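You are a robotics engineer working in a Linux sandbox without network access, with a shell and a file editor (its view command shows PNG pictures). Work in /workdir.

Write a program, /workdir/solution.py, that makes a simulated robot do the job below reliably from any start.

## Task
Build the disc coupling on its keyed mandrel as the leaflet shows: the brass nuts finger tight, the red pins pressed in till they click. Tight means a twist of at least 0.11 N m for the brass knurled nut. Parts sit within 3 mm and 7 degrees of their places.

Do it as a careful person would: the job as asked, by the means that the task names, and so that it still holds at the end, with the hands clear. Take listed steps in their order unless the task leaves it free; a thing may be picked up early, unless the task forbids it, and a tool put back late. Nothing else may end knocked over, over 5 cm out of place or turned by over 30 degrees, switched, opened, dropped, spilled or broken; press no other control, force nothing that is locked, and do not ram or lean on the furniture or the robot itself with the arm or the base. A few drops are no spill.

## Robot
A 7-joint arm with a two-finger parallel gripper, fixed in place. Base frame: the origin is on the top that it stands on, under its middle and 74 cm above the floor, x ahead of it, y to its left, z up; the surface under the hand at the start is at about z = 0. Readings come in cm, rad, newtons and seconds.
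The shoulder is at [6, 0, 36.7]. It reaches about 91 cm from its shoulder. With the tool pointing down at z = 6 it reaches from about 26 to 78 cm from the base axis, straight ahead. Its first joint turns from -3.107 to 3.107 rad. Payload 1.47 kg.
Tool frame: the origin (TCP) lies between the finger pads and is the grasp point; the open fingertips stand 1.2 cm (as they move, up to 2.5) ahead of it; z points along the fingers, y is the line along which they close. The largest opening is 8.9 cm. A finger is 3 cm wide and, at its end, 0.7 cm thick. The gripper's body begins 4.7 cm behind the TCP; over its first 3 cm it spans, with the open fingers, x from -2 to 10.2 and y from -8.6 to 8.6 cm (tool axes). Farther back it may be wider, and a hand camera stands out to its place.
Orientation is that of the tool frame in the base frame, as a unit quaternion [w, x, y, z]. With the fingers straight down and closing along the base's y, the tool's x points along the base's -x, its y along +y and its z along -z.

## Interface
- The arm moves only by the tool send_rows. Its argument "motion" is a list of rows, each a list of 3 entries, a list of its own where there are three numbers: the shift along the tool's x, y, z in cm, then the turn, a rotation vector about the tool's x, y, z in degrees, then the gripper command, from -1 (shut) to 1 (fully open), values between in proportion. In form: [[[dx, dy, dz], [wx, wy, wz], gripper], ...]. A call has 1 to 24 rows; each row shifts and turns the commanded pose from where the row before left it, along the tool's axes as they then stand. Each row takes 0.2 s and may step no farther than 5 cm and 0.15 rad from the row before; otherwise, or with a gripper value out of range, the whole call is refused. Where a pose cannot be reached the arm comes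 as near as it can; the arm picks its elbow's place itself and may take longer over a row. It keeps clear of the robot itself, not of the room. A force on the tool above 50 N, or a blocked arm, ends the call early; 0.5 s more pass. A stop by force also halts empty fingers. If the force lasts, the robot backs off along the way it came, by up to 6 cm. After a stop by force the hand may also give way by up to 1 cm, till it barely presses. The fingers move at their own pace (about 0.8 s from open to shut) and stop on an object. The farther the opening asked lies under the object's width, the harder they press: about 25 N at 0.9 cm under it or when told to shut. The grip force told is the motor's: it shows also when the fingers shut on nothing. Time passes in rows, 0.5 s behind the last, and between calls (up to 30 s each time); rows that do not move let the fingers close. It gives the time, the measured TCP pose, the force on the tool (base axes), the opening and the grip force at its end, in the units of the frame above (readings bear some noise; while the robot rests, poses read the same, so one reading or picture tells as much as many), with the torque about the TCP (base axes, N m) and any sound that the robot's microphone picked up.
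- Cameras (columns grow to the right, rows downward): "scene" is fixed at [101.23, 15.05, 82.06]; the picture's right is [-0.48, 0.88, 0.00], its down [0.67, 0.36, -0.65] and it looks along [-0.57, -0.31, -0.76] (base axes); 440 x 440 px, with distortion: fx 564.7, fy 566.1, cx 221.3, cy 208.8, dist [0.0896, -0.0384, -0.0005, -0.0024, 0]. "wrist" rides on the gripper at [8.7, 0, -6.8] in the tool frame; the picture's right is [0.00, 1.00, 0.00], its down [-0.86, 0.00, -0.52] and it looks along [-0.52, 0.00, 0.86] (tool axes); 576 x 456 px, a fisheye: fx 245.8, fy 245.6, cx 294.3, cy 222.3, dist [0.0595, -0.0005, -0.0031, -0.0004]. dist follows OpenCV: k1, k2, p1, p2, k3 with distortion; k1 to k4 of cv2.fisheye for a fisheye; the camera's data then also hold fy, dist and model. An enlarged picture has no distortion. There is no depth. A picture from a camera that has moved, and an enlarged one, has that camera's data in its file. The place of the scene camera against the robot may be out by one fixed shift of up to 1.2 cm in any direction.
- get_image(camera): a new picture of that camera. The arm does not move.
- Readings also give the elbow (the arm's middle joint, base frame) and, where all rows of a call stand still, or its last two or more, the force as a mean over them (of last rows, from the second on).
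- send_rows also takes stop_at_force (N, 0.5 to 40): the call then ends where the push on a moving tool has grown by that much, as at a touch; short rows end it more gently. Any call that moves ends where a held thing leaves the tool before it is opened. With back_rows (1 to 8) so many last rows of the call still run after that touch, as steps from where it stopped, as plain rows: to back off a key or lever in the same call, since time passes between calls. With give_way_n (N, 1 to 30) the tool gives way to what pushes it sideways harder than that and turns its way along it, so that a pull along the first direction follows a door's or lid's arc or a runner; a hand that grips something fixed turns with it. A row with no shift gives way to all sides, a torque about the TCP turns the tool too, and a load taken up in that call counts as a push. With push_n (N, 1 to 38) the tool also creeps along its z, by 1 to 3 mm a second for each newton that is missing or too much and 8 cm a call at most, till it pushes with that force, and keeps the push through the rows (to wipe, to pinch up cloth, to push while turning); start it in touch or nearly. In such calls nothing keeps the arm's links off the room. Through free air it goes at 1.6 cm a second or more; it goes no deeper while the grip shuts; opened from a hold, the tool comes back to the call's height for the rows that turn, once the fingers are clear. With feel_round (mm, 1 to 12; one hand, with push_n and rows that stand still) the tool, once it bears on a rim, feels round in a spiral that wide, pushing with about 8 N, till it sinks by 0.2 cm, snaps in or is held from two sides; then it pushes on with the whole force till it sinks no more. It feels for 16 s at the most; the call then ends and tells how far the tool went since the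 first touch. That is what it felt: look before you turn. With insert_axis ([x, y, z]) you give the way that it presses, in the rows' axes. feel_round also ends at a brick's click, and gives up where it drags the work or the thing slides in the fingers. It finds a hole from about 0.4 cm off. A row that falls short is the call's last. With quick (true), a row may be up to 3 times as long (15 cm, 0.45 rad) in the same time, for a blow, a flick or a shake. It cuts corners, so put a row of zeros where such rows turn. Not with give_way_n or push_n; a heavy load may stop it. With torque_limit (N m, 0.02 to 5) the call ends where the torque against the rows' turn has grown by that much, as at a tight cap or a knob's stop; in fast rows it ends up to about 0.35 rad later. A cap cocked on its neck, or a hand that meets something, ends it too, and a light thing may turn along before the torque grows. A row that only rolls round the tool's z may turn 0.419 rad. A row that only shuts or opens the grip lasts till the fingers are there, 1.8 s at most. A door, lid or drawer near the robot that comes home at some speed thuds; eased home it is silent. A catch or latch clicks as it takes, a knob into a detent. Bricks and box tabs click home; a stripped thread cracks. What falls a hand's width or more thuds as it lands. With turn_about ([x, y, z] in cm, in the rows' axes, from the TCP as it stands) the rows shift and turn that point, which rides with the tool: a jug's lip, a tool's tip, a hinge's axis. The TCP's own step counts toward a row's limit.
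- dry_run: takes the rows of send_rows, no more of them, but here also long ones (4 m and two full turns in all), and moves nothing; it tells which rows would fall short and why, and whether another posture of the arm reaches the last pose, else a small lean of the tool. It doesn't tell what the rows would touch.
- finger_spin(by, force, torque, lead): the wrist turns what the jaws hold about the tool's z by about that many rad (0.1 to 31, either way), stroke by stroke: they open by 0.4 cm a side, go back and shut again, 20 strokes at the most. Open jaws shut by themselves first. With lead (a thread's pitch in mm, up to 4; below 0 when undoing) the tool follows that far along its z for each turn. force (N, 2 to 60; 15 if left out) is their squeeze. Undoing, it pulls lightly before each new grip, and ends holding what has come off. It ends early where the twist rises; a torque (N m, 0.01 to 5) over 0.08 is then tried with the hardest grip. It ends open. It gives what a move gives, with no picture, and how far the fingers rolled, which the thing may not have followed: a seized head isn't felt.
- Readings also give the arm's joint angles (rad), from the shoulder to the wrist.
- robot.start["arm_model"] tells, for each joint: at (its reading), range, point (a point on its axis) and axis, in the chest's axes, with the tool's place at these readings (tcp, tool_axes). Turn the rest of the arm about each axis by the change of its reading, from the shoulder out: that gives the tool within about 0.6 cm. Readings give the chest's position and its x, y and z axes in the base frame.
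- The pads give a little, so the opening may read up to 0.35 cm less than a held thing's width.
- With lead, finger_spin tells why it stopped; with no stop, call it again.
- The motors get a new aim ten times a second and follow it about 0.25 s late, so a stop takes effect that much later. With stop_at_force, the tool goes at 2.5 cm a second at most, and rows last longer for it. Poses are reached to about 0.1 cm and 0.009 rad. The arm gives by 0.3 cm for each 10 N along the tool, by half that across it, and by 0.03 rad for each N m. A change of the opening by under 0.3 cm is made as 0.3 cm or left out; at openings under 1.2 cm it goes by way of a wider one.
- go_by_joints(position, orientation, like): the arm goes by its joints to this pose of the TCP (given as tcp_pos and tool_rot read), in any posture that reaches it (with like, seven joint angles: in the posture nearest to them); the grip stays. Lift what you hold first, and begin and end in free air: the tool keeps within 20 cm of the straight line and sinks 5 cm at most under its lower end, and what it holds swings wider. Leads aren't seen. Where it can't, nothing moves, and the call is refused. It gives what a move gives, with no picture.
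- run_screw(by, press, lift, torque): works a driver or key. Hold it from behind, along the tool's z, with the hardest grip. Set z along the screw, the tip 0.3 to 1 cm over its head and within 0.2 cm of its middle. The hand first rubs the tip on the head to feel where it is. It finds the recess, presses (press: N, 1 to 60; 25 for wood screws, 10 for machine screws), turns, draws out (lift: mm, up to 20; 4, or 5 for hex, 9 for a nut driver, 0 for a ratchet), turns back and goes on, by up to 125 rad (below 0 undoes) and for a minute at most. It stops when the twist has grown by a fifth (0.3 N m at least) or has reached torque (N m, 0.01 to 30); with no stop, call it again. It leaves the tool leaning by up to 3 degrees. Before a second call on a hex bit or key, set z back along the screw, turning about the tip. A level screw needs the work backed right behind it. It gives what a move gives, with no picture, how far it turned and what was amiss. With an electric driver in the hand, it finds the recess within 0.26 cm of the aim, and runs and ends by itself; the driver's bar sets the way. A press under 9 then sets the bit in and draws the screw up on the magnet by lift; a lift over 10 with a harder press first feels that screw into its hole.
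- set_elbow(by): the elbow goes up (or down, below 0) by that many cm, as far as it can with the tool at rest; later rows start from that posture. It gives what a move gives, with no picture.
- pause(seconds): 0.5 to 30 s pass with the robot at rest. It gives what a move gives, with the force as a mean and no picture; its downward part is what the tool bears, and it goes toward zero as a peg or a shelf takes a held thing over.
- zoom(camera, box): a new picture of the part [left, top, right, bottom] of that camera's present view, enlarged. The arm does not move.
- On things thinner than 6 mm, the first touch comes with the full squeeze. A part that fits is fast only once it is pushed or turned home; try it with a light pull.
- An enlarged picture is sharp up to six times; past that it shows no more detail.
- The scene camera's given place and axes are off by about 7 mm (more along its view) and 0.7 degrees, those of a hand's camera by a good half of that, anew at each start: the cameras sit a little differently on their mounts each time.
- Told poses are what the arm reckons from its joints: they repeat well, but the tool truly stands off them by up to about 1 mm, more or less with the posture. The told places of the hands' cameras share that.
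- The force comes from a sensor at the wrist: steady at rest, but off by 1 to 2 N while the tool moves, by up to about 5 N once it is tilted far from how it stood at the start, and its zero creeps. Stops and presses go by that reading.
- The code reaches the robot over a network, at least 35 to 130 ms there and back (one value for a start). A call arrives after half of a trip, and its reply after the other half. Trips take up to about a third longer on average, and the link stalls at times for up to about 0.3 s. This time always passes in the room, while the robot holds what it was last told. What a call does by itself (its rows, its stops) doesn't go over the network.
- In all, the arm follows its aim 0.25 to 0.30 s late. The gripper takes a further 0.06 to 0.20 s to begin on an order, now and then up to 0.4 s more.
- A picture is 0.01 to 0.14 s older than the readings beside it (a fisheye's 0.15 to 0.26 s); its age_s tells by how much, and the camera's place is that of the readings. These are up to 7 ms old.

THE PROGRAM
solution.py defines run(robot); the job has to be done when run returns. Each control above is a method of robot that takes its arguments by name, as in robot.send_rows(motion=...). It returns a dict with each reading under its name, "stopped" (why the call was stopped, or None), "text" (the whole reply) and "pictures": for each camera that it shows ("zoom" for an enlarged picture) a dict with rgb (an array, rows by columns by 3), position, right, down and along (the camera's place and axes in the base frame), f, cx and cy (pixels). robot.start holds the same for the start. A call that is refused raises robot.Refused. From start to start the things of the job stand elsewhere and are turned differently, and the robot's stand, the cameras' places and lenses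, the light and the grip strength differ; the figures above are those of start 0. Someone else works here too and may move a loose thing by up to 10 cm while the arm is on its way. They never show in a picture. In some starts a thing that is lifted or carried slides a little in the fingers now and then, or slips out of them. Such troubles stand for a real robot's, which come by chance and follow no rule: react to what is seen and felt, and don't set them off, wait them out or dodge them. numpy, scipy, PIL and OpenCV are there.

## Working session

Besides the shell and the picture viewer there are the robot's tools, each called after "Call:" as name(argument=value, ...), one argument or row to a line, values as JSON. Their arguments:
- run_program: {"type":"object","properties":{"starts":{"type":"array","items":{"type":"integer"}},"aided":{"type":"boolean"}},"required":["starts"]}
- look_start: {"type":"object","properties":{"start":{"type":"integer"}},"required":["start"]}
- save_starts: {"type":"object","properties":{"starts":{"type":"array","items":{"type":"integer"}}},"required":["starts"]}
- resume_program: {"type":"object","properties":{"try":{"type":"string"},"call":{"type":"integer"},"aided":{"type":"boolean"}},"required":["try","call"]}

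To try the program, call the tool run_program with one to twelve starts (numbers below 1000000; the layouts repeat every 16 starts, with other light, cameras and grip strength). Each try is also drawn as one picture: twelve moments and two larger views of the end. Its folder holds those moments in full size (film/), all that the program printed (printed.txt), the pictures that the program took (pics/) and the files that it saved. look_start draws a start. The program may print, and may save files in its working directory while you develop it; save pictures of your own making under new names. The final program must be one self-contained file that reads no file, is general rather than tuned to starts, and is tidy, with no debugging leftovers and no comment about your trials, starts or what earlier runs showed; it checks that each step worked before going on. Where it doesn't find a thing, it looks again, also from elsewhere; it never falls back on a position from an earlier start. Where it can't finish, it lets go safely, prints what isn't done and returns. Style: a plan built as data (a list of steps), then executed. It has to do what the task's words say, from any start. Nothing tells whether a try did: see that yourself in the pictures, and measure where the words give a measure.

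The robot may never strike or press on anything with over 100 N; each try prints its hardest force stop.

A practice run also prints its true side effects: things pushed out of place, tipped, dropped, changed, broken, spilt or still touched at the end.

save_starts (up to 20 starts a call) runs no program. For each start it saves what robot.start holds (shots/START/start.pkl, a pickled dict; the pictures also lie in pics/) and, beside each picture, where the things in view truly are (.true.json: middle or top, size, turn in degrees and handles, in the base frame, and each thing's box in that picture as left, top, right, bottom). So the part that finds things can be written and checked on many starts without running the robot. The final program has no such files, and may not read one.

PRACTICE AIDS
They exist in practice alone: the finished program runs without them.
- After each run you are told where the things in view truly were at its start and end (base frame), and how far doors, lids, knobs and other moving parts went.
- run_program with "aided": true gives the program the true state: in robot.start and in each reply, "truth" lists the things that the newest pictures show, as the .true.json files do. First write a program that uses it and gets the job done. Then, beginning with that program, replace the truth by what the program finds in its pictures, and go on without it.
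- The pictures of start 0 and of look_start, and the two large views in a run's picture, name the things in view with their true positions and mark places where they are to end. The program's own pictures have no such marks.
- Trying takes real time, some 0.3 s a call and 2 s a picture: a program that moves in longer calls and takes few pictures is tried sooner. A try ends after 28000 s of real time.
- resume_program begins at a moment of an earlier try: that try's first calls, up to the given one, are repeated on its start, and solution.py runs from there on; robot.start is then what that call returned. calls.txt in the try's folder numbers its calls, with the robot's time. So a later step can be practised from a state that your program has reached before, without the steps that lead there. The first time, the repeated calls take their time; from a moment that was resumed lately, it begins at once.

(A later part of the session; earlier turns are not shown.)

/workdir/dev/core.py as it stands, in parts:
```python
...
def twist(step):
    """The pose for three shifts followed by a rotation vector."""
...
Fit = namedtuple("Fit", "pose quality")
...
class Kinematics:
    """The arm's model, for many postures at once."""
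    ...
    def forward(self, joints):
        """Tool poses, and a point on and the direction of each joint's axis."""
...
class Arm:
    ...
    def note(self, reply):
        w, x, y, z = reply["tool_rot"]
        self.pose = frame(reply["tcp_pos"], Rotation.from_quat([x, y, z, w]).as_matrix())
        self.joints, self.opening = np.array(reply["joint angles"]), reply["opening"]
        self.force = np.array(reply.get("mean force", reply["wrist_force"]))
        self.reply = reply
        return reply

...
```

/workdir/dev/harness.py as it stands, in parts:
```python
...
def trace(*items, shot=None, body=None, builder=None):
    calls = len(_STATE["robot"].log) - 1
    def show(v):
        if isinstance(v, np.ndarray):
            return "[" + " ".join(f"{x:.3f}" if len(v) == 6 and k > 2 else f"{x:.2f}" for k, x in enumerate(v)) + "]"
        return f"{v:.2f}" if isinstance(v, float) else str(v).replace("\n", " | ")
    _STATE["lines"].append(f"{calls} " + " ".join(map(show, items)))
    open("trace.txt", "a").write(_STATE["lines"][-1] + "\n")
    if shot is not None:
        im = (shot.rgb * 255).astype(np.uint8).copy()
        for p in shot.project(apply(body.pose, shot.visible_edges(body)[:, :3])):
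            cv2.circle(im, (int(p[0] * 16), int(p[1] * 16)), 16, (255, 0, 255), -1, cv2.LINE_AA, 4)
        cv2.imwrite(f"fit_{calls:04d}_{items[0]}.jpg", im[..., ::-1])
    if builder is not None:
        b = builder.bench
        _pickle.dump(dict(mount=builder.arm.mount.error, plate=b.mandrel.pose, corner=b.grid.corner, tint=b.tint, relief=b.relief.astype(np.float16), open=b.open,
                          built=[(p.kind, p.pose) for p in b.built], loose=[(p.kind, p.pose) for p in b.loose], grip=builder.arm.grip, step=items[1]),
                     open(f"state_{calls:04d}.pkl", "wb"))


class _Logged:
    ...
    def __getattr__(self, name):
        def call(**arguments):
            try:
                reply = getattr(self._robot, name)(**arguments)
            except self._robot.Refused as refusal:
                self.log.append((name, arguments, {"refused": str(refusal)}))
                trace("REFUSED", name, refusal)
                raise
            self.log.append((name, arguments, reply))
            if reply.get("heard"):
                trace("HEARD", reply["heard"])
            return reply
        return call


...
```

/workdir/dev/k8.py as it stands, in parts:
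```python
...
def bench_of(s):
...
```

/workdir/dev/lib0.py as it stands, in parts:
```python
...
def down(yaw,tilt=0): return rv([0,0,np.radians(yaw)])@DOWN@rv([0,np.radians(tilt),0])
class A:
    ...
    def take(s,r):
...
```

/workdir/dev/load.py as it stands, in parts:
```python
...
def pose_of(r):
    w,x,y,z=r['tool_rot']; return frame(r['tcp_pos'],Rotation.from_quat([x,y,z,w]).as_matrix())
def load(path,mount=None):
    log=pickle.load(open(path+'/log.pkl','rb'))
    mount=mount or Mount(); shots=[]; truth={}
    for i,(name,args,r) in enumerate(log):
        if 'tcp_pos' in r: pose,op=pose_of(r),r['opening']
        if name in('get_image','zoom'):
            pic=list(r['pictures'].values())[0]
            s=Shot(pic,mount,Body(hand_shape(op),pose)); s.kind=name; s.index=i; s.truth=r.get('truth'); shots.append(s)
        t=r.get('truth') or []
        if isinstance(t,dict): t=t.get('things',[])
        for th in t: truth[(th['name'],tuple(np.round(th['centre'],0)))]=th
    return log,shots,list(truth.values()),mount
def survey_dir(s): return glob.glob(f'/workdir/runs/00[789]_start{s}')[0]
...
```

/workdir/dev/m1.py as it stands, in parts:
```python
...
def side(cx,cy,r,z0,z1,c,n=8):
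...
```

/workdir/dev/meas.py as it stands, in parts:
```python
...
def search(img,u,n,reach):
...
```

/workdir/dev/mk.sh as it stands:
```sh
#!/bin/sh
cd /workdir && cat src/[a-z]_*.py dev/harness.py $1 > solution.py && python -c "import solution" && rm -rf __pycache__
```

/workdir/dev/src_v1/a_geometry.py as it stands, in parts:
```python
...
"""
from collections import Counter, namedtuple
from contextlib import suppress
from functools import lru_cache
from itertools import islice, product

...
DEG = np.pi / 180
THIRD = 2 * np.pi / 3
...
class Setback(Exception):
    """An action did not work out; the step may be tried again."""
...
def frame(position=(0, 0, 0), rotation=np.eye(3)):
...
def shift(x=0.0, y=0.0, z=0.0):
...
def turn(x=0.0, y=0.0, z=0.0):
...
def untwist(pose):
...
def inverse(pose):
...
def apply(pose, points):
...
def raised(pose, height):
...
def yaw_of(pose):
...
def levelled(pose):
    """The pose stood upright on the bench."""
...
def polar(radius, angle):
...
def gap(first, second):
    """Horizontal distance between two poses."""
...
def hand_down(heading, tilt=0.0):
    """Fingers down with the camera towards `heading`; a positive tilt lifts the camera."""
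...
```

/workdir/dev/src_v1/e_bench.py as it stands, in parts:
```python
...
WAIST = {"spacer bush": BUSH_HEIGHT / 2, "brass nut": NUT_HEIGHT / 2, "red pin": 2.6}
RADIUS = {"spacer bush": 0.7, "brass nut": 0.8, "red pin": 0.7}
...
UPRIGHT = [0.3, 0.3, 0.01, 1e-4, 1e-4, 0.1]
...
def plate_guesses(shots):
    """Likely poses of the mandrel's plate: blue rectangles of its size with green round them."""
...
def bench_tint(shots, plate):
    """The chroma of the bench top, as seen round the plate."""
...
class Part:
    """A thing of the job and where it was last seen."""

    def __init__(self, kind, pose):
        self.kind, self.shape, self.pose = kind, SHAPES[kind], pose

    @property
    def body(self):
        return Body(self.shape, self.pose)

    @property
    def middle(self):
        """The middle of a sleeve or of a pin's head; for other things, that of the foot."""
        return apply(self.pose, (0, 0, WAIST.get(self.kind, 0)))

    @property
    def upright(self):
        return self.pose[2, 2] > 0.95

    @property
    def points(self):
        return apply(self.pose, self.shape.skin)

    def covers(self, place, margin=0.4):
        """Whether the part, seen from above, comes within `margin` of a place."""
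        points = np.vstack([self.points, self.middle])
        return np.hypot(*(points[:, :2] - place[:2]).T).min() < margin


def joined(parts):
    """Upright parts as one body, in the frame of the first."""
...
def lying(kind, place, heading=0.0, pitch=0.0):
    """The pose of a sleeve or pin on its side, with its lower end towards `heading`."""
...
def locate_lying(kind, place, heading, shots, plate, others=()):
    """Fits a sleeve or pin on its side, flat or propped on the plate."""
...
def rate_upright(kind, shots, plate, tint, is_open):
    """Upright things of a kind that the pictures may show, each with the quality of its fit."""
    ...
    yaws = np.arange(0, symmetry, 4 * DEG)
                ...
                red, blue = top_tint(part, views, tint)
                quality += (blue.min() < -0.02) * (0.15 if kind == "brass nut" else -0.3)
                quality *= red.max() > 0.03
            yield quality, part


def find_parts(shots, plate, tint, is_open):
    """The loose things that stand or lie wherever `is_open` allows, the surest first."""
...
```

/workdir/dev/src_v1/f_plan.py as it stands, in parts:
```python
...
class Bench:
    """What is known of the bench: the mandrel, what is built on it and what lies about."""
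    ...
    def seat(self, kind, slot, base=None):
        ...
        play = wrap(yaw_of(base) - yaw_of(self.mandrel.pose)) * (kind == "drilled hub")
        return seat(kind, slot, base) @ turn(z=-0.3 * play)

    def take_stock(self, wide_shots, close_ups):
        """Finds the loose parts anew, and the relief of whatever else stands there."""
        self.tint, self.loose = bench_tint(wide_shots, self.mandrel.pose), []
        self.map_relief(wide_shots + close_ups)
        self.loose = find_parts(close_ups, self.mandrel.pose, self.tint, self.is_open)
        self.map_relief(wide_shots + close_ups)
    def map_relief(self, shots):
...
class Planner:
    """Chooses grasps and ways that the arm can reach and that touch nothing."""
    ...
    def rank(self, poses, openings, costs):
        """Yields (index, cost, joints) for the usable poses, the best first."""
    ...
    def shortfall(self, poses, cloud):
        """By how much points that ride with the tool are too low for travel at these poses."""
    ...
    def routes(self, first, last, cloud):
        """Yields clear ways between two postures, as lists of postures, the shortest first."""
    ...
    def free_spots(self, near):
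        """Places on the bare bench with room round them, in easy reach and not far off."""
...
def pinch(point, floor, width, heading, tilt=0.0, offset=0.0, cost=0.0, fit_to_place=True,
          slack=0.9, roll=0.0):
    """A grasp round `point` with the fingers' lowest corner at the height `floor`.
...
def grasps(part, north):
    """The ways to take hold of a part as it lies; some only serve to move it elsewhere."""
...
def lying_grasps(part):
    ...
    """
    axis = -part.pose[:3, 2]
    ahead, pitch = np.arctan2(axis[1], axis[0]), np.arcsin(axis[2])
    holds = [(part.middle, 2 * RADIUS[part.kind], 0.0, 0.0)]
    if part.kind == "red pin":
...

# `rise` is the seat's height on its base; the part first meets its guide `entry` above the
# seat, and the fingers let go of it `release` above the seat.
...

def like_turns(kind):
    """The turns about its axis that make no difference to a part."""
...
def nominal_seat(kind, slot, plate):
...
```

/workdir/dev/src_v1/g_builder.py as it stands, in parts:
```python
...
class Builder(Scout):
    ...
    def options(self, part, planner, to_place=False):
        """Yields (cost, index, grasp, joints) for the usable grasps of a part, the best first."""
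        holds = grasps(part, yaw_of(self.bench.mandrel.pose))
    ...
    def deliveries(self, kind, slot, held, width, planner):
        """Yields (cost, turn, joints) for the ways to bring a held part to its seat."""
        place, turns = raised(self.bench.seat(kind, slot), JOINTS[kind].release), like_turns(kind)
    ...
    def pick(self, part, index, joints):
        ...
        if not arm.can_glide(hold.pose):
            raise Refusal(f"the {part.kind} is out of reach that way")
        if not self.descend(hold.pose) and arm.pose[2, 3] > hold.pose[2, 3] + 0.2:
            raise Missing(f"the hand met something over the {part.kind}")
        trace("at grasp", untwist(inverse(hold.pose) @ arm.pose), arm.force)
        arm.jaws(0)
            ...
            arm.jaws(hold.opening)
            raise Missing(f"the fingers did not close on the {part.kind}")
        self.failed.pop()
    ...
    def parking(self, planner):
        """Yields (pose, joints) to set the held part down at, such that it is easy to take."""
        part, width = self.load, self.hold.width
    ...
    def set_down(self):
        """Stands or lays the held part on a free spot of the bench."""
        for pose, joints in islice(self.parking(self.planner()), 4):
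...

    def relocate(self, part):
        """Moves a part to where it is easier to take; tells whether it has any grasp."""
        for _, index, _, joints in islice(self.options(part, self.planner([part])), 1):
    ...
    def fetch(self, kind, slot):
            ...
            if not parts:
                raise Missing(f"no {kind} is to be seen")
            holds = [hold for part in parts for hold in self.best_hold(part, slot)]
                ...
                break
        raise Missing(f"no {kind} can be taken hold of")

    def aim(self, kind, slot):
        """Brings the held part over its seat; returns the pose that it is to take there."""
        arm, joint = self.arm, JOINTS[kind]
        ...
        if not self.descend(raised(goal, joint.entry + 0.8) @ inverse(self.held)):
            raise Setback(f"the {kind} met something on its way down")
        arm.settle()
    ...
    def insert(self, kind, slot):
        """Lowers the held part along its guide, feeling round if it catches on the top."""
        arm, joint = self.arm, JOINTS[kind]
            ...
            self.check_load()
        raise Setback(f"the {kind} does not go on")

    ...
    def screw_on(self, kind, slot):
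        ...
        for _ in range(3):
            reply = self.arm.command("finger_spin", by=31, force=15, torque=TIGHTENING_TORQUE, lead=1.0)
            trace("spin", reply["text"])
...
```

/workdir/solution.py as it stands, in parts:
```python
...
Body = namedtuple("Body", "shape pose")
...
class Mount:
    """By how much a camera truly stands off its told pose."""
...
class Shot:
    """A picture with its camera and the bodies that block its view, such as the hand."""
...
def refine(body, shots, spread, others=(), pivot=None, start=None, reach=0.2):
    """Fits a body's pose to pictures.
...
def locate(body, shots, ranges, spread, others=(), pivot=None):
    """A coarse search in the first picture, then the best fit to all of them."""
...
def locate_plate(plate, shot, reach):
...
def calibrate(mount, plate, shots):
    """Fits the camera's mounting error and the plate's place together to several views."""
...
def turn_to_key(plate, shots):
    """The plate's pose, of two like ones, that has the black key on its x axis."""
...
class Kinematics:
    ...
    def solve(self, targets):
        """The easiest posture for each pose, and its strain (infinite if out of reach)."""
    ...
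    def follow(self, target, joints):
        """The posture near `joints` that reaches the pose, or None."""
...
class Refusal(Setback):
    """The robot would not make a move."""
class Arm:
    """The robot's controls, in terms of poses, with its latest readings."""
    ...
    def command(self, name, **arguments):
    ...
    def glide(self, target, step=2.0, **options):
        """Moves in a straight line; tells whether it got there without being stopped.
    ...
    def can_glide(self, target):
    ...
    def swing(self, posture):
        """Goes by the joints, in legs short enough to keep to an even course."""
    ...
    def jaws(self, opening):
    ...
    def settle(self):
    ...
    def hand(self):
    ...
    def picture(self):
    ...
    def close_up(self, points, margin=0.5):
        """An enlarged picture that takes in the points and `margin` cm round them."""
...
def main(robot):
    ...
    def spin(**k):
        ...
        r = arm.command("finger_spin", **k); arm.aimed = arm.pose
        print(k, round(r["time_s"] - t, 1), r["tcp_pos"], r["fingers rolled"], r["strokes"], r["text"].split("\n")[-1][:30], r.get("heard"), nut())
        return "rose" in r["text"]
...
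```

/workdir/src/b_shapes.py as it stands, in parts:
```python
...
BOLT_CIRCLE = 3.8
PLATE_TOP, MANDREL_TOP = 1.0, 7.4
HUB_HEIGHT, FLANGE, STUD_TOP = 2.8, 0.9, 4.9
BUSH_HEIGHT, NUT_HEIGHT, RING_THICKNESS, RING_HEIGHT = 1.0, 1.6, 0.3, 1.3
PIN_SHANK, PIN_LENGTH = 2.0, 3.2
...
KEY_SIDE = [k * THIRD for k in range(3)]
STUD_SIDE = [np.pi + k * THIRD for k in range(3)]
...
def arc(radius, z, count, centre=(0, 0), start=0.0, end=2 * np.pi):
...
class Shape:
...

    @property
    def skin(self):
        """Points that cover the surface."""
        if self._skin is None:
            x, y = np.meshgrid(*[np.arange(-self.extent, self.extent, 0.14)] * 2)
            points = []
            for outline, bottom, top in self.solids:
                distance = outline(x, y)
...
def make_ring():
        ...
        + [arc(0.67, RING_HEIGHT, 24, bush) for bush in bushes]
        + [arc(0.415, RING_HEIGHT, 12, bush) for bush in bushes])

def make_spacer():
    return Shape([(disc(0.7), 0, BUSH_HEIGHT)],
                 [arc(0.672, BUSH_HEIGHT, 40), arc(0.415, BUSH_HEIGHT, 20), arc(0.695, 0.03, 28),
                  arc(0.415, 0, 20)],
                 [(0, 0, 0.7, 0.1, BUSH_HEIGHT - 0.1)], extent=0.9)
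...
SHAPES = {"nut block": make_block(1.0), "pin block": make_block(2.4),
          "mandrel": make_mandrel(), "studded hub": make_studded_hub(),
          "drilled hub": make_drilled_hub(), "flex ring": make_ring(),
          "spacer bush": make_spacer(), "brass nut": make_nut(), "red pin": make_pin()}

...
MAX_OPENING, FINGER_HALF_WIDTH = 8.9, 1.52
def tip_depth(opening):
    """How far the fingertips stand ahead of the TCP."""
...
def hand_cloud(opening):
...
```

```bash
cd /workdir; python - <<'EOF'
def sub(path, old, new):
    s=open(path).read(); assert s.count(old)==1, (path, old, s.count(old)); open(path,'w').write(s.replace(old,new))
sub('src/b_shapes.py','arc(0.415, BUSH_HEIGHT, 20), arc(0.695, 0.03, 28),\n                  arc(0.415, 0, 20)]','arc(0.39, BUSH_HEIGHT, 20), arc(0.695, 0.03, 28),\n                  arc(0.39, 0, 20)]')
sub('src/b_shapes.py','arc(0.415, RING_HEIGHT, 12, bush)','arc(0.4, RING_HEIGHT, 12, bush)')
sub('src/e_bench.py','''                quality += (blue.min() < -0.02) * (0.15 if kind == "brass nut" else -0.3)
                quality *= red.max() > 0.03
''','''                quality += 0.15 if (blue.min() < -0.02) == (kind == "brass nut") else -0.1
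                quality *= red.max() > 0.03
''')
sub('src/e_bench.py','''    """A thing of the job and where it was last seen."""

    def __init__(self, kind, pose):
        self.kind, self.shape, self.pose = kind, SHAPES[kind], pose
''','''    """A thing of the job, where it was last seen and, on the stack, which slot it takes."""

    def __init__(self, kind, pose, slot=None):
        self.kind, self.shape, self.pose, self.slot = kind, SHAPES[kind], pose, slot
''')
sub('src/f_plan.py','''        return seat(kind, slot, base) @ turn(z=-0.3 * play)
''','''        return seat(kind, slot, base) @ turn(z=-0.15 * play)

    def free_slots(self, kind, shoulder):
        """The slots still to be filled; the nearest comes last, so it can serve as a holder."""
        slots = sorted(range(len(JOINTS[kind].angles)),
                       key=lambda slot: gap(self.seat(kind, slot), frame(shoulder)))
        taken = [part.slot for part in self.built if part.kind == kind]
        return [slot for slot in slots[1:] + slots[:1] if slot not in taken]
''')
sub('src/f_plan.py','''        self.tint, self.loose = bench_tint(wide_shots, self.mandrel.pose), []
        self.map_relief(wide_shots + close_ups)
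        self.loose = find_parts(''','''        self.tint = bench_tint(wide_shots, self.mandrel.pose)
        self.loose = [part for part in self.loose if part.slot is not None]
        self.map_relief(wide_shots + close_ups)
        self.loose += find_parts(''')
s=open('src/f_plan.py').read()
a=s.index('# `rise` is the seat'); b=s.index('def like_turns')
s=s[:a]+'''# A part's slots lie at `angles` on a circle of `radius`, `rise` above the foot of its base.
# It first meets its guide `entry` above the seat and is let go of `release` above the seat.
Joint = namedtuple("Joint", "base radius angles rise entry release")
RING_SEAT = HUB_HEIGHT + BUSH_HEIGHT
JOINTS = {
    "studded hub": Joint("mandrel", 0, [0], PLATE_TOP, MANDREL_TOP - PLATE_TOP, 0),
    "spacer bush": Joint("studded hub", BOLT_CIRCLE, STUD_SIDE, HUB_HEIGHT, 2.1, 0),
    "flex ring": Joint("studded hub", 0, [0], RING_SEAT, 1.1, 0),
    "brass nut": Joint("studded hub", BOLT_CIRCLE, STUD_SIDE, RING_SEAT + RING_THICKNESS, 0.8, 0.55),
    "drilled hub": Joint("studded hub", 0, [0], RING_SEAT + RING_HEIGHT, 1.3, 0),
    "red pin": Joint("drilled hub", BOLT_CIRCLE, KEY_SIDE, FLANGE - PIN_SHANK, PIN_SHANK, 1.1)}


def seat(kind, slot, base):
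    """Where a part belongs, given the pose of the part that it goes on."""
    joint = JOINTS[kind]
    return base @ shift(*polar(joint.radius, joint.angles[slot]), joint.rise)


'''+s[b:]
open('src/f_plan.py','w').write(s)
EOF
rm src/g_builder.py
cat > src/g_scout.py <<'EOF'
# ---------------------------------------------------------------- moving and looking

SURVEY_HEIGHT = 32
NEAR_VIEWS = [(-13, 0), (-13, 25), (13, 25), (13, 0), (13, -25), (-13, -25)]
FAR_VIEWS = [(-13, 42), (13, 42), (34, 22), (34, 0), (34, -22), (13, -42), (-13, -42)]


class Missing(Setback):
    """A part is not where it was thought to be."""


class Scout:
    """Takes the hand about the bench and keeps track of what is where."""

    def __init__(self, robot):
        self.arm, self.bench = Arm(robot), Bench(shift(40))
        self.load = self.held = None

    def planner(self, without=(), extra=()):
        parts = [part for part in self.bench.parts if part not in without]
        return Planner(self.arm.model, self.bench, [*parts, *extra])

    def riders(self):
        """Points of the hand and of what it holds, in the tool frame."""
        load = [apply(self.held, self.load.shape.skin[::9])] if self.load else []
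        return np.vstack([hand_cloud(self.arm.opening), *load])

    def rise(self, extra=0.0):
        """Goes straight up till the hand is clear of all things."""
        height = self.planner().shortfall(self.arm.pose, self.riders()) + extra
        if height > 0.3:
            self.arm.glide(raised(self.arm.pose, height), step=1.0)

    def travel(self, pose, joints):
        """Goes to the pose, or as far above it as is needed to stay clear of all things."""
        self.rise()
        planner, cloud = self.planner(), self.riders()
        last = self.arm.model.follow(raised(pose, planner.shortfall(pose, cloud)), joints)
        for skipped in (0, 2, 4, 6) if last is not None else ():
            for route in islice(planner.routes(self.arm.joints, last, cloud), skipped, skipped + 1):
                with suppress(Refusal):
                    for posture in route:
                        self.arm.swing(posture)
                    return
        raise Refusal("there is no clear way for the arm")

    def go_to_any(self, choices):
        """Travels to the first of some (pose, joints) that the arm can get to."""
        for pose, joints in islice(choices, 5):
            with suppress(Refusal):
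                self.travel(pose, joints)
                self.arm.settle()
                return pose
        raise Refusal("the arm cannot get there")

    def visit(self, poses, costs):
        """Goes to the best of several viewpoints."""
        joints, strain = self.arm.model.solve(poses)
        order = np.argsort(strain + costs)[:np.isfinite(strain).sum()]
        self.go_to_any((poses[best], joints[best]) for best in order)

    def overlook(self, place):
        """Brings the camera high over a place, or as near to that as the arm reaches."""
        shoulder = self.arm.model.shoulder[:2]
        away = place[:2] - shoulder
        bearing, poses, costs = np.arctan2(away[1], away[0]), [], []
        for reach, aside in product(np.arange(28, 82, 4), np.arange(-120, 121, 60) * DEG):
            pose = hand_down(bearing + aside, 25 * DEG)
            pose[:2, 3] = shoulder + polar(reach, bearing) - (pose @ self.arm.camera)[:2, 3]
            poses.append(raised(pose, SURVEY_HEIGHT))
            costs.append(abs(reach - np.hypot(*away)) / 4 + 0.2 * abs(aside))
        self.visit(poses, costs)

    def sides(self, place):
        """Yields each time that the camera has come to another side of a place."""
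        away = place - self.arm.model.shoulder
        for heading in np.arctan2(away[1], away[0]) + np.array([0, THIRD, -THIRD]):
            with suppress(Refusal):
                self.visit([shift(*place[:2], 14) @ hand_down(heading)], [0])
                yield

    def plate_candidates(self):
        pictures = self.arm.robot.start["pictures"]
        yield from plate_guesses([Shot(picture, Mount()) for picture in pictures.values()])
        for bearing in np.array([0, -60, -120, 60, 120]) * DEG:
            self.overlook(np.array(polar(55, bearing)))
            yield from plate_guesses([self.arm.picture()])

    def find_mandrel(self):
        for guess in self.plate_candidates():
            self.bench = Bench(guess)
            self.overlook(guess[:3, 3])
            shot = self.arm.close_up(guess[:3, 3], 10)
            fit = max((locate_plate(guess @ turn(z=yaw), shot, 3) for yaw in (0, np.pi / 2)),
                      key=lambda fit: fit.quality)
            if fit.quality > 0.5:
                self.bench = Bench(levelled(fit.pose))
                return shot
        raise Setback("the mandrel is nowhere to be seen")

    def scan(self, views):
        """Wide and enlarged pictures from over places that are given in the plate's frame."""
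        wide_shots, close_ups = [], []
        for place in apply(self.bench.mandrel.pose, [(*view, 0) for view in views]):
            with suppress(Refusal):
                self.overlook(place)
                wide_shots.append(self.arm.picture())
                close_ups.append(self.arm.close_up(place, 20))
        if not wide_shots:
            raise Setback("the bench could not be looked over")
        return wide_shots, close_ups

    def survey(self):
        """Finds the mandrel and the parts, and calibrates the camera on the way."""
        shots = [self.find_mandrel()]
        mandrel, mount = self.bench.mandrel, self.arm.mount
        wide_shots, close_ups = self.scan(NEAR_VIEWS)
        shots += close_ups
        mandrel.pose = calibrate(mount, mandrel.pose, shots).pose
        self.bench.take_stock(wide_shots, close_ups)
        shots += [self.arm.close_up(mandrel.points[::50]) for _ in self.sides(mandrel.middle)]
        mandrel.pose = turn_to_key(calibrate(mount, mandrel.pose, shots).pose, shots)

    def lacking(self):
        """How many parts of each kind are neither built in nor known to lie about."""
        return (Counter({kind: len(joint.angles) for kind, joint in JOINTS.items()})
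                - Counter(part.kind for part in self.bench.parts))

    def look_again(self):
        """Surveys the loose parts anew; farther out too, unless all of them show."""
        wide_shots, close_ups = [], []
        for views in (NEAR_VIEWS, FAR_VIEWS):
            for gathered, more in zip((wide_shots, close_ups), self.scan(views)):
                gathered += more
            self.bench.take_stock(wide_shots, close_ups)
            trace("looked again", dict(self.lacking()))
            if not self.lacking():
                return

    def neighbours(self, part):
        return [other.body for other in self.bench.parts
                if other is not part and gap(other.pose, part.pose) < 12]

    def pinpoint(self, part):
        """Locates a loose part closely from where the hand is."""
        shot, others = self.arm.close_up(part.points[::20], 1.0), self.neighbours(part)
        if part.upright:
            swivel = 0 if part.kind in WAIST else 6 * DEG
            fit = locate(part.body, [shot], {0: (0.6, 0.1), 1: (0.6, 0.1), 5: (swivel, 2 * DEG)},
                         UPRIGHT, others)
        else:
            fit = locate_lying(part.kind, part.middle, part.heading, [shot],
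                               self.bench.mandrel.pose, others)
        trace("pinpoint", part.kind, fit.quality, (fit.pose - part.pose)[:3, 3], shot=shot, body=Body(part.shape, fit.pose))
        if fit.quality < 0.4:
            self.bench.loose.remove(part)
            raise Missing(f"the {part.kind} is not where it was")
        part.pose = fit.pose

    def check_grip(self):
        self.arm.settle()
        if self.arm.opening < 0.3:
            kind, self.load = self.load.kind, None
            raise Missing(f"the {kind} has slipped out of the fingers")

    def check_load(self):
        """Measures how the held part sits in the fingers; its depth, only if that has changed."""
        self.check_grip()
        arm, part = self.arm, self.load
        body, pivot = Body(part.shape, arm.pose @ self.held), arm.pose @ shift(z=2)
        shot = arm.close_up(apply(body.pose, part.shape.skin[::20]), 0.8)
        fit = locate(body, [shot], {0: (0.9, 0.1), 2: (0.9, 0.1), 4: (24 * DEG, 3 * DEG)},
                     [0.6, 0.05, 0.6, 0.01, 0.2, 0.05], pivot=pivot)
        slide = untwist(inverse(pivot) @ fit.pose @ inverse(body.pose) @ pivot)
        if abs(slide[2]) < 0.17 and abs(slide[4]) < 2.5 * DEG:
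            fit = refine(body, [shot], [0.3, 0.05, 0.06, 0.01, 0.01, 0.05], (), pivot, fit.pose, 0.08)
        trace("held", part.kind, fit.quality, slide, untwist(inverse(pivot) @ fit.pose @ inverse(body.pose) @ pivot), arm.opening, shot=shot, body=Body(part.shape, fit.pose))
        if fit.quality < 0.45:
            raise Setback(f"the {part.kind} sits askew in the fingers")
        self.held = inverse(arm.pose) @ fit.pose

    def sight(self, parts):
        """An enlarged picture of parts of the stack, past what the hand holds."""
        shot = self.arm.close_up(np.vstack([part.points[::40] for part in parts]), 0.3)
        if self.load:
            shot.blockers.append(Body(self.load.shape, self.arm.pose @ self.held))
        return shot

    def fit_stack(self, parts, shots):
        """Where the first of some built parts seems to be, as the arm stands now.

        The key lets the parts swivel a little, which is noted.
        """
        body, mandrel = joined(parts), self.bench.mandrel
        others = [] if mandrel in parts else [mandrel.body]
        fit = locate(body, shots, {0: (0.15, 0.15), 1: (0.15, 0.15), 5: (10 * DEG, 2 * DEG)},
                     [0.15, 0.15, 0.07, 0.003, 0.003, 0.1], others)
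        trace("stack", parts[0].kind, fit.quality, untwist(inverse(body.pose) @ fit.pose), shot=shots[-1], body=Body(body.shape, fit.pose))
        if fit.quality < 0.35:
            raise Setback(f"the {parts[0].kind} is not seen in its place")
        swivel = turn(z=yaw_of(fit.pose) - yaw_of(body.pose))
        for part in parts if others else ():
            part.pose = mandrel.pose @ swivel @ inverse(mandrel.pose) @ part.pose
        return fit.pose

    def sighting(self, part):
        """Where a built part seems to be from here, or None; its height is noted."""
        stack = self.bench.guides(part.kind)
        with suppress(Setback):
            shot = self.sight(stack)
            seen = self.fit_stack(stack, [shot]) @ inverse(stack[0].pose) @ part.pose
            across = 0.03 if part.kind in WAIST else 0.1
            fit = locate(Body(part.shape, seen), [shot], {0: (0, 0.1), 2: (1.4, 0.07)},
                         [across, across, 1, 0.02, 0.02, 0.05], self.neighbours(part))
            trace("sighting", part.kind, fit.quality, untwist(inverse(seen) @ fit.pose), "height", fit.pose[2, 3] - seen[2, 3] + self.bench.height_of(part), shot=shot, body=Body(part.shape, fit.pose))
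            if fit.quality > 0.5:
                part.pose = raised(part.pose, fit.pose[2, 3] - seen[2, 3])
                return raised(seen, fit.pose[2, 3] - seen[2, 3])

    def is_seated(self, part, allowance):
        """Whether a built part stands no higher than that over its seat, as seen from any side."""
        self.rise()
        self.arm.settle()
        seen = False
        for _ in chain([None], self.sides(self.bench.mandrel.middle)):
            if self.sighting(part) is not None:
                seen = True
                if self.bench.height_of(part) < allowance:
                    return True
        if not seen:
            self.bench.built.remove(part)
            raise Missing(f"the {part.kind} is not in its place")
        return False


EOF
cat > src/h_builder.py <<'EOF'
# ---------------------------------------------------------------- handling parts

class Handler(Scout):
    """Picks parts up and sets them down."""

    def __init__(self, robot):
        super().__init__(robot)
        self.failed, self.hold = [], None

    def options(self, part, planner, to_place=False):
        """Yields (cost, index, grasp, joints) for the usable grasps of a part, the best first."""
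        holds = grasps(part, yaw_of(self.bench.mandrel.pose))
        costs = [np.inf if to_place and not hold.fit_to_place else
                 hold.cost + 4 * sum(abs(hold.pose - pose).max() < 0.4 for pose in self.failed)
                 for hold in holds]
        openings = [(hold.width, hold.opening) for hold in holds]
        for index, cost, joints in planner.rank([hold.pose for hold in holds], openings, costs):
            yield cost, index, holds[index], joints

    def descend(self, target, force=4):
        """Goes down to the pose, pausing short of it; tells whether nothing stopped the hand."""
        return all(self.arm.glide(raised(target, height), step=0.5, stop_at_force=force)
                   for height in (0.5, 0) if self.arm.pose[2, 3] > target[2, 3] + height + 0.1)

    def pick(self, part, index, joints):
        arm, north = self.arm, yaw_of(self.bench.mandrel.pose)
        hold = grasps(part, north)[index]
        self.failed.append(hold.pose)
        self.rise()
        arm.jaws(hold.opening)
        self.go_to_any([(hold.pose, joints)])
        self.pinpoint(part)
        hold = grasps(part, north)[index]
        if not arm.can_glide(hold.pose):
            raise Refusal(f"the {part.kind} is out of reach that way")
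        if not self.descend(hold.pose) and arm.pose[2, 3] > hold.pose[2, 3] + 0.2:
            raise Missing(f"the hand met something over the {part.kind}")
        trace("at grasp", untwist(inverse(hold.pose) @ arm.pose), arm.force)
        arm.jaws(0)
        trace("shut", arm.opening, hold.width, arm.force)
        self.bench.loose.remove(part)
        if not -0.4 < arm.opening - hold.width < 0.2:
            arm.jaws(hold.opening)
            raise Missing(f"the fingers did not close on the {part.kind}")
        self.failed.pop()
        self.load, self.hold, self.held = part, hold, inverse(arm.pose) @ part.pose
        self.held[1, 3], part.slot = (inverse(hold.pose) @ part.pose)[1, 3], None
        arm.glide(raised(arm.pose, 1.2), step=0.3)
        trace("lifted", arm.force, arm.opening)
        self.rise()
        self.check_grip()

    def let_go(self):
        self.load = None
        self.arm.jaws(self.hold.width + 0.6)

    def parking(self, planner):
        """Yields (pose, joints) to set the held part down at, such that it is easy to take."""
        part, width = self.load, self.hold.width
        tool = frame(rotation=self.hold.pose[:3, :3])
        middle = apply(tool @ self.held, (0, 0, WAIST.get(part.kind, 0)))
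        tool = shift(*-middle[:2], 0.1 - apply(tool, self.riders())[:, 2].min()) @ tool
        moves = [shift(*spot) @ turn(z=angle) for spot in planner.free_spots(self.arm.pose[:3, 3])
                 for angle in np.arange(0, 360, 30) * DEG]
        costs = np.arange(len(moves)) / 60
        if not part.upright:
            again = pinch((0, 0, 0.7), 0.15, 1.4, part.heading, 55 * DEG, -1.1).pose
            usable = planner.rank([move @ again for move in moves], [(1.4, 2.3)] * len(moves), costs)
            costs = np.full(len(moves), np.inf)
            for index, cost, _ in islice(usable, 30):
                costs[index] = cost
        for index, _, joints in planner.rank([move @ tool for move in moves],
                                             [(width, width + 0.6)] * len(moves), costs):
            yield moves[index] @ tool, joints

    def set_down(self):
        """Stands or lays the held part on a free spot of the bench."""
        part, pose = self.load, self.go_to_any(self.parking(self.planner()))
        self.descend(raised(pose, -0.15), force=3)
        trace("set down", part.kind, (self.arm.pose - pose)[:3, 3], self.arm.force, self.arm.reply["stopped"], self.arm.pose[:3, 3])
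        self.check_grip()
        upright, part.pose = part.upright, self.arm.pose @ self.held
        part.pose = levelled(part.pose) if upright else lying(part.kind, part.middle, part.heading)
        self.let_go()
        self.bench.loose.append(part)
        self.rise()

    def relocate(self, part):
        """Moves a part to where it is easier to take; tells whether it has any grasp."""
        for _, index, _, joints in islice(self.options(part, self.planner([part])), 1):
            trace("relocate", part.kind, part.middle)
            self.pick(part, index, joints)
            self.set_down()
            return True
        return False

    def make_room(self):
        """Moves away the small parts that could hardly be reached once the stack stands."""
        if self.lacking():
            self.look_again()
        plate = self.bench.mandrel.pose
        stack = [Part(kind, nominal_seat(kind, slot, plate))
                 for kind, joint in JOINTS.items() for slot in range(len(joint.angles))]
        for part in sorted(self.bench.loose, key=lambda part: -gap(part.pose, plate)):
            if part.kind in WAIST and gap(part.pose, plate) < 13:
                movable = [other for other in self.bench.loose if other.kind in JOINTS]
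                if next(self.options(part, self.planner(movable, stack)), [np.inf])[0] > 4:
                    self.relocate(part)

    def deliveries(self, kind, slot, held, width, planner):
        """Yields (cost, turn, joints) for the ways to bring a held part to its seat."""
        place, turns = raised(self.bench.seat(kind, slot), JOINTS[kind].release), like_turns(kind)
        for index, cost, joints in planner.rank(
                [place @ like @ inverse(held) for like in turns],
                [(width, width + 0.6)] * len(turns), [0] * len(turns)):
            yield cost, turns[index], joints

    def holds_to_fit(self, part, slot):
        """Yields (cost, part, index, joints) for good grasps that also serve to fit the part."""
        planner, best = self.planner([part]), 6.0
        for cost, index, hold, joints in islice(self.options(part, planner, True), 12):
            if cost > best - 0.3:
                return
            held = inverse(hold.pose) @ part.pose
            cost += next(self.deliveries(part.kind, slot, held, hold.width, planner), [np.inf])[0]
            if cost < best:
                best = cost
                yield cost, part, index, joints

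    def fetch(self, kind):
        """Picks up a part, moving things first if need be; returns the slot that it can go to."""
        for _ in range(4):
            parts = [part for part in self.bench.loose if part.kind == kind]
            parts = [part for part in parts if part.slot is not None] or parts
            if not parts:
                raise Missing(f"no {kind} is to be seen")
            for slot in self.bench.free_slots(kind, self.arm.model.shoulder):
                holds = [hold for part in parts for hold in self.holds_to_fit(part, slot)]
                if holds:
                    trace("fetch", kind, slot, min(hold[0] for hold in holds))
                    self.pick(*min(holds, key=lambda hold: hold[0])[1:])
                    return slot
            movable = sorted((part for part in self.bench.loose if part.kind in JOINTS),
                             key=lambda part: (part.kind != kind, gap(part.pose, parts[0].pose)))
            if not any(self.relocate(part) for part in movable[:4]):
                break
        raise Missing(f"no {kind} can be taken hold of")


# ---------------------------------------------------------------- building

TWIST_AIMED_AT, LEAST_TWIST, THREAD_PITCH_MM = 0.16, 0.12, 1.0
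PRESS_FORCES = (20, 30, 40)
FEELERS = [(0, 0), (0, 0), *(polar(radius, k * np.pi / 3 + radius * 5)
                            for radius in (0.15, 0.3) for k in range(6))]


class Builder(Handler):
    """Fits and fastens the parts."""

    def aim(self, kind, slot):
        """Brings the held part over its seat; returns the pose that it is to take there."""
        guides, entry = self.bench.guides(kind), JOINTS[kind].entry
        place = self.bench.seat(kind, slot)
        ways = self.deliveries(kind, slot, self.held, self.hold.width, self.planner())
        pose = self.go_to_any((place @ like @ inverse(self.held), joints) for _, like, joints in ways)
        like = inverse(place) @ pose @ self.held
        self.check_load()
        shots = [self.sight(guides)]
        goal = self.bench.seat(kind, slot, self.fit_stack(guides, shots)) @ like
        if not self.arm.glide(raised(goal, entry + 1) @ inverse(self.held), 0.5, stop_at_force=4):
            self.check_grip()
            raise Setback(f"the {kind} met something on its way down")
        self.check_load()
        shots.append(self.sight(guides))
        return self.bench.seat(kind, slot, self.fit_stack(guides, shots)) @ like

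    def insert(self, kind, slot):
        """Lowers the held part along its guide, feeling round if it catches on the top."""
        arm, joint = self.arm, JOINTS[kind]
        goal, bottom = self.aim(kind, slot), joint.release - 0.15
        for offset in FEELERS:
            seated = shift(*offset) @ goal @ inverse(self.held)
            for height in (0.6, 0.25):
                arm.glide(raised(seated, joint.entry + height), step=0.3)
            trace("poised", (arm.pose - seated)[:3, 3], arm.force)
            arm.glide(raised(seated, max(joint.entry - 1.1, bottom)), 0.12, stop_at_force=9)
            trace("entered", (arm.pose - seated)[:3, 3], arm.force, arm.reply["stopped"])
            if not arm.reply["stopped"] and joint.entry - 1.1 > bottom:
                arm.glide(raised(seated, bottom), 0.25, stop_at_force=9)
                trace("lowered", (arm.pose - seated)[:3, 3], arm.force, arm.reply["stopped"])
            if kind not in WAIST:
                self.check_load()
            height = (arm.pose @ self.held - goal)[2, 3]
            if height < joint.release + 0.25:
                return
            arm.glide(raised(arm.pose, joint.entry + 1 - height), step=0.4)
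            self.check_load()
        raise Setback(f"the {kind} does not go on")

    def spin(self, angle):
        """Turns the nut between the fingers; returns the twist at which it stopped, or zero."""
        text = self.arm.command("finger_spin", by=angle, force=15, torque=TWIST_AIMED_AT,
                                lead=THREAD_PITCH_MM)["text"]
        self.arm.aimed, self.arm.grip = self.arm.pose, 2 * self.arm.opening / MAX_OPENING - 1
        trace("spin", self.arm.pose[:3, 3], self.arm.force, self.arm.reply["time_s"], text[text.find("fingers rolled"):][:300])
        slipped = re.search(r"strokes slip, at about (\d+\.\d+)", text)
        return float(slipped[1]) if slipped else TWIST_AIMED_AT * ("rose to the torque" in text)

    def put_on(self, kind):
        """Takes a part to a slot and leaves it there; a nut is started on its thread."""
        slot = self.fetch(kind)
        part = self.load
        with suppress(Missing):
            self.insert(kind, slot)
            if kind == "brass nut" and self.arm.pose[2, 2] < -0.998:
                self.spin(2 * np.pi)
        self.let_go()
        part.slot, part.pose = slot, raised(self.bench.seat(kind, slot), JOINTS[kind].release)
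        self.bench.built.append(part)
        if not self.is_seated(part, JOINTS[kind].release + 0.35):
            self.bench.loose.append(self.bench.built.pop())
            raise Setback(f"the {kind} has not gone all the way on")
        if kind not in ("brass nut", "red pin"):
            part.pose = self.bench.seat(kind, slot)
        return part

    def place(self, kind, number):
        """Sees to it that so many parts of a kind are on the stack; returns the last one.

        A part that can only get to another slot than the one that is due is stood there and
        taken anew.
        """
        if sum(part.kind == kind for part in self.bench.built) < number:
            due = self.bench.free_slots(kind, self.arm.model.shoulder)[0]
            if self.put_on(kind).slot != due:
                self.bench.loose.append(self.bench.built.pop())
                self.put_on(kind)
        return self.bench.built[-1]

    def hover(self, part, height, openings):
        """Brings the upright hand over a built part.

        Returns the tool pose that has the fingertips `height` above the part's foot.
        """
        self.rise()
        self.arm.jaws(openings[0])
        place = self.bench.seat(part.kind, part.slot)
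        holds = [shift(z=height + tip_depth(openings[-1])) @ hand_down(heading)
                 for heading in np.arange(0, 360, 30) * DEG]
        ways = self.planner([part]).rank([place @ hold for hold in holds], [openings] * len(holds),
                                         [0] * len(holds))
        hold = inverse(place) @ self.go_to_any((place @ holds[k], joints) for k, _, joints in ways)
        seen = self.sighting(part)
        if seen is None:
            self.is_seated(part, np.inf)
            raise Setback(f"the {part.kind} is hard to make out")
        return seen @ hold

    def tighten(self, number):
        """Runs a nut down its stud till the twist shows that it is tight."""
        arm, nut = self.arm, self.place("brass nut", number)
        pose = self.hover(nut, 0.55, (2.6, 2 * RADIUS[nut.kind]))
        lowest = pose[2, 3] - self.bench.height_of(nut) + 0.05
        if not self.descend(pose):
            raise Setback("the fingers met something over the nut")
        for _ in range(5):
            twist_reached = self.spin(31)
            if twist_reached:
                break
            arm.glide(raised(arm.pose, max(lowest - arm.pose[2, 3], -0.4)), 0.2, stop_at_force=5)
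        self.arm.jaws(2.6)
        if not self.is_seated(nut, 0.3) or twist_reached < LEAST_TWIST:
            raise Setback("the nut is not tight")
        nut.pose = self.bench.seat(nut.kind, nut.slot)

    def press(self, number):
        """Presses a pin in with the shut fingers, harder each time, till it clicks."""
        arm, pin = self.arm, self.place("red pin", number)
        top, proud = self.hover(pin, PIN_LENGTH, (0,)), self.bench.height_of(pin)
        if not self.descend(raised(top, 0.4)):
            raise Setback("the fingers met something over the pin")
        for force in PRESS_FORCES:
            arm.glide(raised(top, -proud - 1.5), 0.12, stop_at_force=force)
            clicked = bool(arm.reply.get("heard"))
            trace("press", force, (arm.pose - top)[:3, 3], proud, arm.force, arm.reply.get("heard"), arm.reply["stopped"])
            arm.glide(raised(top, 0.3), 0.4)
            if clicked:
                break
        if not self.is_seated(pin, 0.35 if clicked else 0.2):
            raise Setback("the pin has not clicked home")
        pin.pose = self.bench.seat(pin.kind, pin.slot)

    def recover(self, setback):
        """Frees the hand and, if a part has gone astray, finds out anew what lies where."""
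        try:
            if self.load:
                self.check_grip()
                self.set_down()
        except Missing as loss:
            setback = loss
        if isinstance(setback, Missing):
            self.look_again()


EOF
cat > src/i_plan.py <<'EOF'
# ---------------------------------------------------------------- the plan

Step = namedtuple("Step", "name action arguments")
TRIES = 5
PLAN = [
    Step("survey the bench", Builder.survey, ()),
    Step("make room round the mandrel", Builder.make_room, ()),
    Step("fit the studded hub", Builder.place, ("studded hub", 1)),
    *(Step(f"fit spacer bush {n}", Builder.place, ("spacer bush", n)) for n in (1, 2, 3)),
    Step("fit the flex ring", Builder.place, ("flex ring", 1)),
    *(step for n in (1, 2, 3) for step in (
        Step(f"start brass nut {n}", Builder.place, ("brass nut", n)),
        Step(f"tighten brass nut {n}", Builder.tighten, (n,)))),
    Step("fit the drilled hub", Builder.place, ("drilled hub", 1)),
    *(step for n in (1, 2, 3) for step in (
        Step(f"insert red pin {n}", Builder.place, ("red pin", n)),
        Step(f"press red pin {n}", Builder.press, (n,))))]


def attempt(builder, step):
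    """Carries a step out, recovering from setbacks; tells whether it worked."""
    setback = None
    for _ in range(TRIES):
        try:
            if setback:
                builder.recover(setback)
            step.action(builder, *step.arguments)
            return True
        except Setback as new:
            print(f"{step.name}: {new}")
            trace("SETBACK", new)
            setback = new
    return False


def run(robot):
    builder = Builder(robot)
    for index, step in enumerate(PLAN):
        trace("STEP", step.name, builder=builder)
        if not attempt(builder, step):
            print("Not done:", ", ".join(step.name for step in PLAN[index:]))
            break
    with suppress(Setback):
        if builder.load:
            builder.set_down()
        builder.rise(extra=6)
EOF
python - <<'EOF'
def sub(path, old, new):
    s=open(path).read(); assert s.count(old)==1, (path, old, s.count(old)); open(path,'w').write(s.replace(old,new))
sub('src/a_geometry.py','from collections import Counter','import re\nfrom collections import Counter')
sub('src/a_geometry.py','import islice, product','import chain, islice, product')
sub('src/e_bench.py','''    @property
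    def points(self):''','''    @property
    def heading(self):
        """The way that the lower end of a part on its side points."""
        return np.arctan2(-self.pose[1, 2], -self.pose[0, 2])

    @property
    def points(self):''')
sub('src/f_plan.py','''    def free_slots(''','''    def height_of(self, part):
        """How far a built part stands above its seat."""
        return part.pose[2, 3] - self.seat(part.kind, part.slot)[2, 3]

    def free_slots(''')
sub('src/f_plan.py','''    axis = -part.pose[:3, 2]
    ahead, pitch = np.arctan2(axis[1], axis[0]), np.arcsin(axis[2])
''','''    ahead, pitch = part.heading, np.arcsin(-part.pose[2, 2])
''')
sub('dev/harness.py','built=[(p.kind, p.pose) for p in b.built], loose=[(p.kind, p.pose) for p in b.loose]','built=[(p.kind, p.pose, p.slot) for p in b.built], loose=[(p.kind, p.pose, p.slot) for p in b.loose]')
sub('dev/harness.py','''                trace("HEARD", reply["heard"])
''','''                trace("HEARD", reply["heard"])
            if reply.get("stopped") and "as much as was asked" not in reply["stopped"]:
                trace("STOPPED", name, reply["stopped"], reply["tcp_pos"], reply["opening"])
''')
EOF
sh dev/mk.sh; python -m pyflakes solution.py 2>&1 | head; cat dev/k8.py
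```

```text
python3.13: No module named pyflakes
from load import *
import time,sys
cal=pickle.load(open('cal.pkl','rb'))
def bench_of(s):
    log,shots,truth,m=load(survey_dir(s)); m.error=cal[s][1]
    f=f'bench{s}.pkl'; b=Bench(cal[s][0])
    if os.path.exists(f):
        b.tint,b.relief,b.open,L=pickle.load(open(f,'rb')); b.loose=[Part(*l) for l in L]
    else:
        b.take_stock([z for z in shots[1:13] if z.kind!='zoom'],[z for z in shots[1:13] if z.kind=='zoom'])
        pickle.dump((b.tint,b.relief,b.open,[(p.kind,p.pose) for p in b.loose]),open(f,'wb'))
    return b,Kinematics(log[0][2])
def check(s):
    b,K=bench_of(s); plate=b.mandrel.pose; out=[]; t=time.time(); done=[]
    for kind,n in (('studded hub',1),('spacer bush',3),('flex ring',1),('brass nut',3),('drilled hub',1),('red pin',3)):
        for slot,part in enumerate([p for p in b.loose if p.kind==kind][:n]):
            res=[]
            for parts in ([p for p in b.parts if p is not part and p not in done],[p for p in [b.mandrel]+b.loose if p is not part]):
                P=Planner(K,b,parts); G=grasps(part,yaw_of(plate))
                R=list(P.rank([g.pose for g in G],[(g.width,g.opening) for g in G],[g.cost for g in G]))
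                ok=None
                for i,c,j in R:
                    if not G[i].fit_to_place: continue
                    T=[raised(nominal_seat(kind,slot,plate),JOINTS[kind].release)@r@inverse(part.pose)@G[i].pose for r in like_turns(kind)]
                    e=next(P.rank(T,[(G[i].width,G[i].opening)]*len(T),[0]*len(T)),None)
                    if e: ok=(c,e[1]); break
                res.append(ok)
                if ok: break
            d=np.hypot(part.middle[0]-6,part.middle[1])
            if res[0]: out.append(f'{res[0][0]:.1f}/{res[0][1]:.1f}')
            else: out.append(f'[{kind} r{d:.0f} m{gap(frame(part.middle),plate):.0f} early:{res[1] and np.round(res[1],1)} move:{R and round(R[0][1],1)}]')
            done.append(part); b.built.append(Part(kind,nominal_seat(kind,slot,plate)))
    return f'{s} {time.time()-t:.0f}s '+' '.join(out)
if __name__=='__main__':
  from multiprocessing import Pool
  cv2.setNumThreads(1)
  for l in Pool(2).imap(check,list(map(int,sys.argv[1:])) or range(16)): print(l)
```

```bash
cd /workdir/dev; cat > mock.py <<'EOF'
from load import *
import time,sys,types,traceback
from k8 import bench_of
class Refused(Exception): pass
class Fake:
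    Refused=Refused
    def __init__(s,start):
        s.start=start; s.K=Kinematics(start); s.j=np.array(start['joint angles']); s.pose=pose_of(start); s.op=8.87; s.n=0; s.spun=0; s.b=None
    def reply(s,**k):
        x,y,z,w=Rotation.from_matrix(s.pose[:3,:3]).as_quat(); s.n+=1
        return {'tool_rot':[w,x,y,z],'tcp_pos':s.pose[:3,3].copy(),'joint angles':s.j,'opening':s.op,'wrist_force':[0,0,0],'stopped':None,'text':'','time_s':0,**k}
    def send_rows(s,motion,stop_at_force=None):
        assert 1<=len(motion)<=24
        for d,w,g in motion:
            assert np.linalg.norm(d)<=5 and np.linalg.norm(w)*DEG<=.15 and -1<=g<=1
            p=s.pose@twist(np.array([*d,*(np.array(w)*DEG)]))
            if stop_at_force and stop_at_force>=20: return s.reply(heard='snap',stopped='force')
            j=s.K.follow(p,s.j)
            if j is None: s.notes.append('SHORT'); return s.reply(stopped='fell short')
            s.pose,s.j=p,j
            want=(g+1)/2*8.9
            if want<s.op and not s.b.load:
                f=sys._getframe(); w=0
                while f:
                    if f.f_code.co_name=='pick' and want==0: w=f.f_locals['hold'].width
                    f=f.f_back
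                s.op=max(want,w)
            elif want>s.op or not s.b.load: s.op=want
        return s.reply()
    def dry_run(s,motion): return {}
    def pause(s,seconds): return s.reply()
    def go_by_joints(s,position,orientation,like):
        s.j=np.array(like); s.pose=s.K.forward(s.j[None])[0][0]; return s.reply()
    def finger_spin(s,by,**k):
        s.op=2.45; s.spun+=by>10
        return s.reply(text='rose to the torque' if by>10 and s.spun%3==0 else '')
def one(seed):
    bench,K=bench_of(seed); log=pickle.load(open(survey_dir(seed)+'/log.pkl','rb'))
    r=Fake(log[0][2]); r.notes=notes=[]
    def trace(*a,**k):
        if a[0] in('relocate','SETBACK'): notes.append(f'{a[0]} {a[1]}')
        if a[0]=='fetch': notes.append(f'{a[1][:3]}{a[2]}:{a[3]:.1f}')
    core.trace=trace
    core.Arm.close_up=lambda *a,**k: types.SimpleNamespace(blockers=[])
    core.locate=core.refine=lambda body,*a,**k: Fit(body.pose,.9)
    core.locate_lying=lambda kind,place,heading,*a: Fit([p for p in r.b.bench.loose if np.allclose(p.middle,place)][0].pose,.9)
    def survey(b): b.bench=bench; r.b=b
    core.PLAN[0]=Step('s',survey,())
    core.Scout.look_again=lambda b: notes.append('LOOK')
    old=core.Scout.__dict__.get('_is',core.Scout.is_seated); core.Scout._is=old
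    def is_seated(b,part,allow):
        if allow<.36 and JOINTS[part.kind].release: part.pose=b.bench.seat(part.kind,part.slot)
        return old(b,part,allow)
    core.Scout.is_seated=is_seated
    t=time.time()
    try: core.run(r)
    except Exception: notes.append(traceback.format_exc())
    return f'{seed} {time.time()-t:.0f}s calls {r.n} '+' '.join(notes)
if __name__=='__main__':
  from multiprocessing import Pool
  cv2.setNumThreads(1)
  for l in Pool(2).imap(one,list(map(int,sys.argv[1:])) or range(16)): print(l,flush=True)
EOF
rm bench*.pkl; time python mock.py
```

```text
0 40s calls 425 stu0:1.0 spa0:2.1 spa1:2.3 spa2:5.2 fle0:0.2 bra0:0.1 bra1:1.8 relocate brass nut bra2:0.0 dri0:0.4 relocate red pin red0:1.8 relocate red pin red2:1.6 relocate red pin red1:1.4
1 29s calls 368 stu0:0.8 spa0:2.1 spa1:2.1 spa2:4.4 fle0:0.2 bra0:0.1 bra1:0.1 bra2:1.0 dri0:0.3 red0:3.2 red2:4.2 relocate red pin red1:1.6multiprocessing.pool.RemoteTraceback: 
"""
Traceback (most recent call last):
  File "/workdir/dev/mock.py", line 38, in one
    bench,K=bench_of(seed); log=pickle.load(open(survey_dir(seed)+'/log.pkl','rb'))
            ~~~~~~~~^^^^^^
  File "/workdir/dev/k8.py", line 10, in bench_of
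    b.take_stock([z for z in shots[1:13] if z.kind!='zoom'],[z for z in shots[1:13] if z.kind=='zoom'])
    ~~~~~~~~~~~~^^^^^^^^^^^^^^^^^^^^^^^^^^^^^^^^^^^^^^^^^^^^^^^^^^^^^^^^^^^^^^^^^^^^^^^^^^^^^^^^^^^^^^^
  File "/workdir/dev/core.py", line 1179, in take_stock
    self.loose += find_parts(close_ups, self.mandrel.pose, self.tint, self.is_open)
                  ~~~~~~~~~~^^^^^^^^^^^^^^^^^^^^^^^^^^^^^^^^^^^^^^^^^^^^^^^^^^^^^^^
  File "/workdir/dev/core.py", line 1117, in find_parts
    found = find_pins(shots, plate, is_open)
  File "/workdir/dev/core.py", line 1092, in find_pins
    fit = locate_lying("red pin", head, shank_heading(head, views), views, plate)
  File "/workdir/dev/mock.py", line 46, in <lambda>
    core.locate_lying=lambda kind,place,heading,*a: Fit([p for p in r.b.bench.loose if np.allclose(p.middle,place)][0].pose,.9)
                                                        ~~~~~~~~~~~~~~~~~~~~~~~~~~~~~~~~~~~~~~~~~~~~~~~~~~~~~~~~~~~^^^
IndexError: list index out of range
"""

The above exception was the direct cause of the following exception:

Traceback (most recent call last):
  File "/workdir/dev/mock.py", line 62, in <module>
    for l in Pool(2).imap(one,list(map(int,sys.argv[1:])) or range(16)): print(l,flush=True)
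             ~~~~~~~~~~~~^^^^^^^^^^^^^^^^^^^^^^^^^^^^^^^^^^^^^^^^^^^^^^
IndexError: list index out of range

real	0m50.686s
user	1m38.328s
sys	0m0.986s
```

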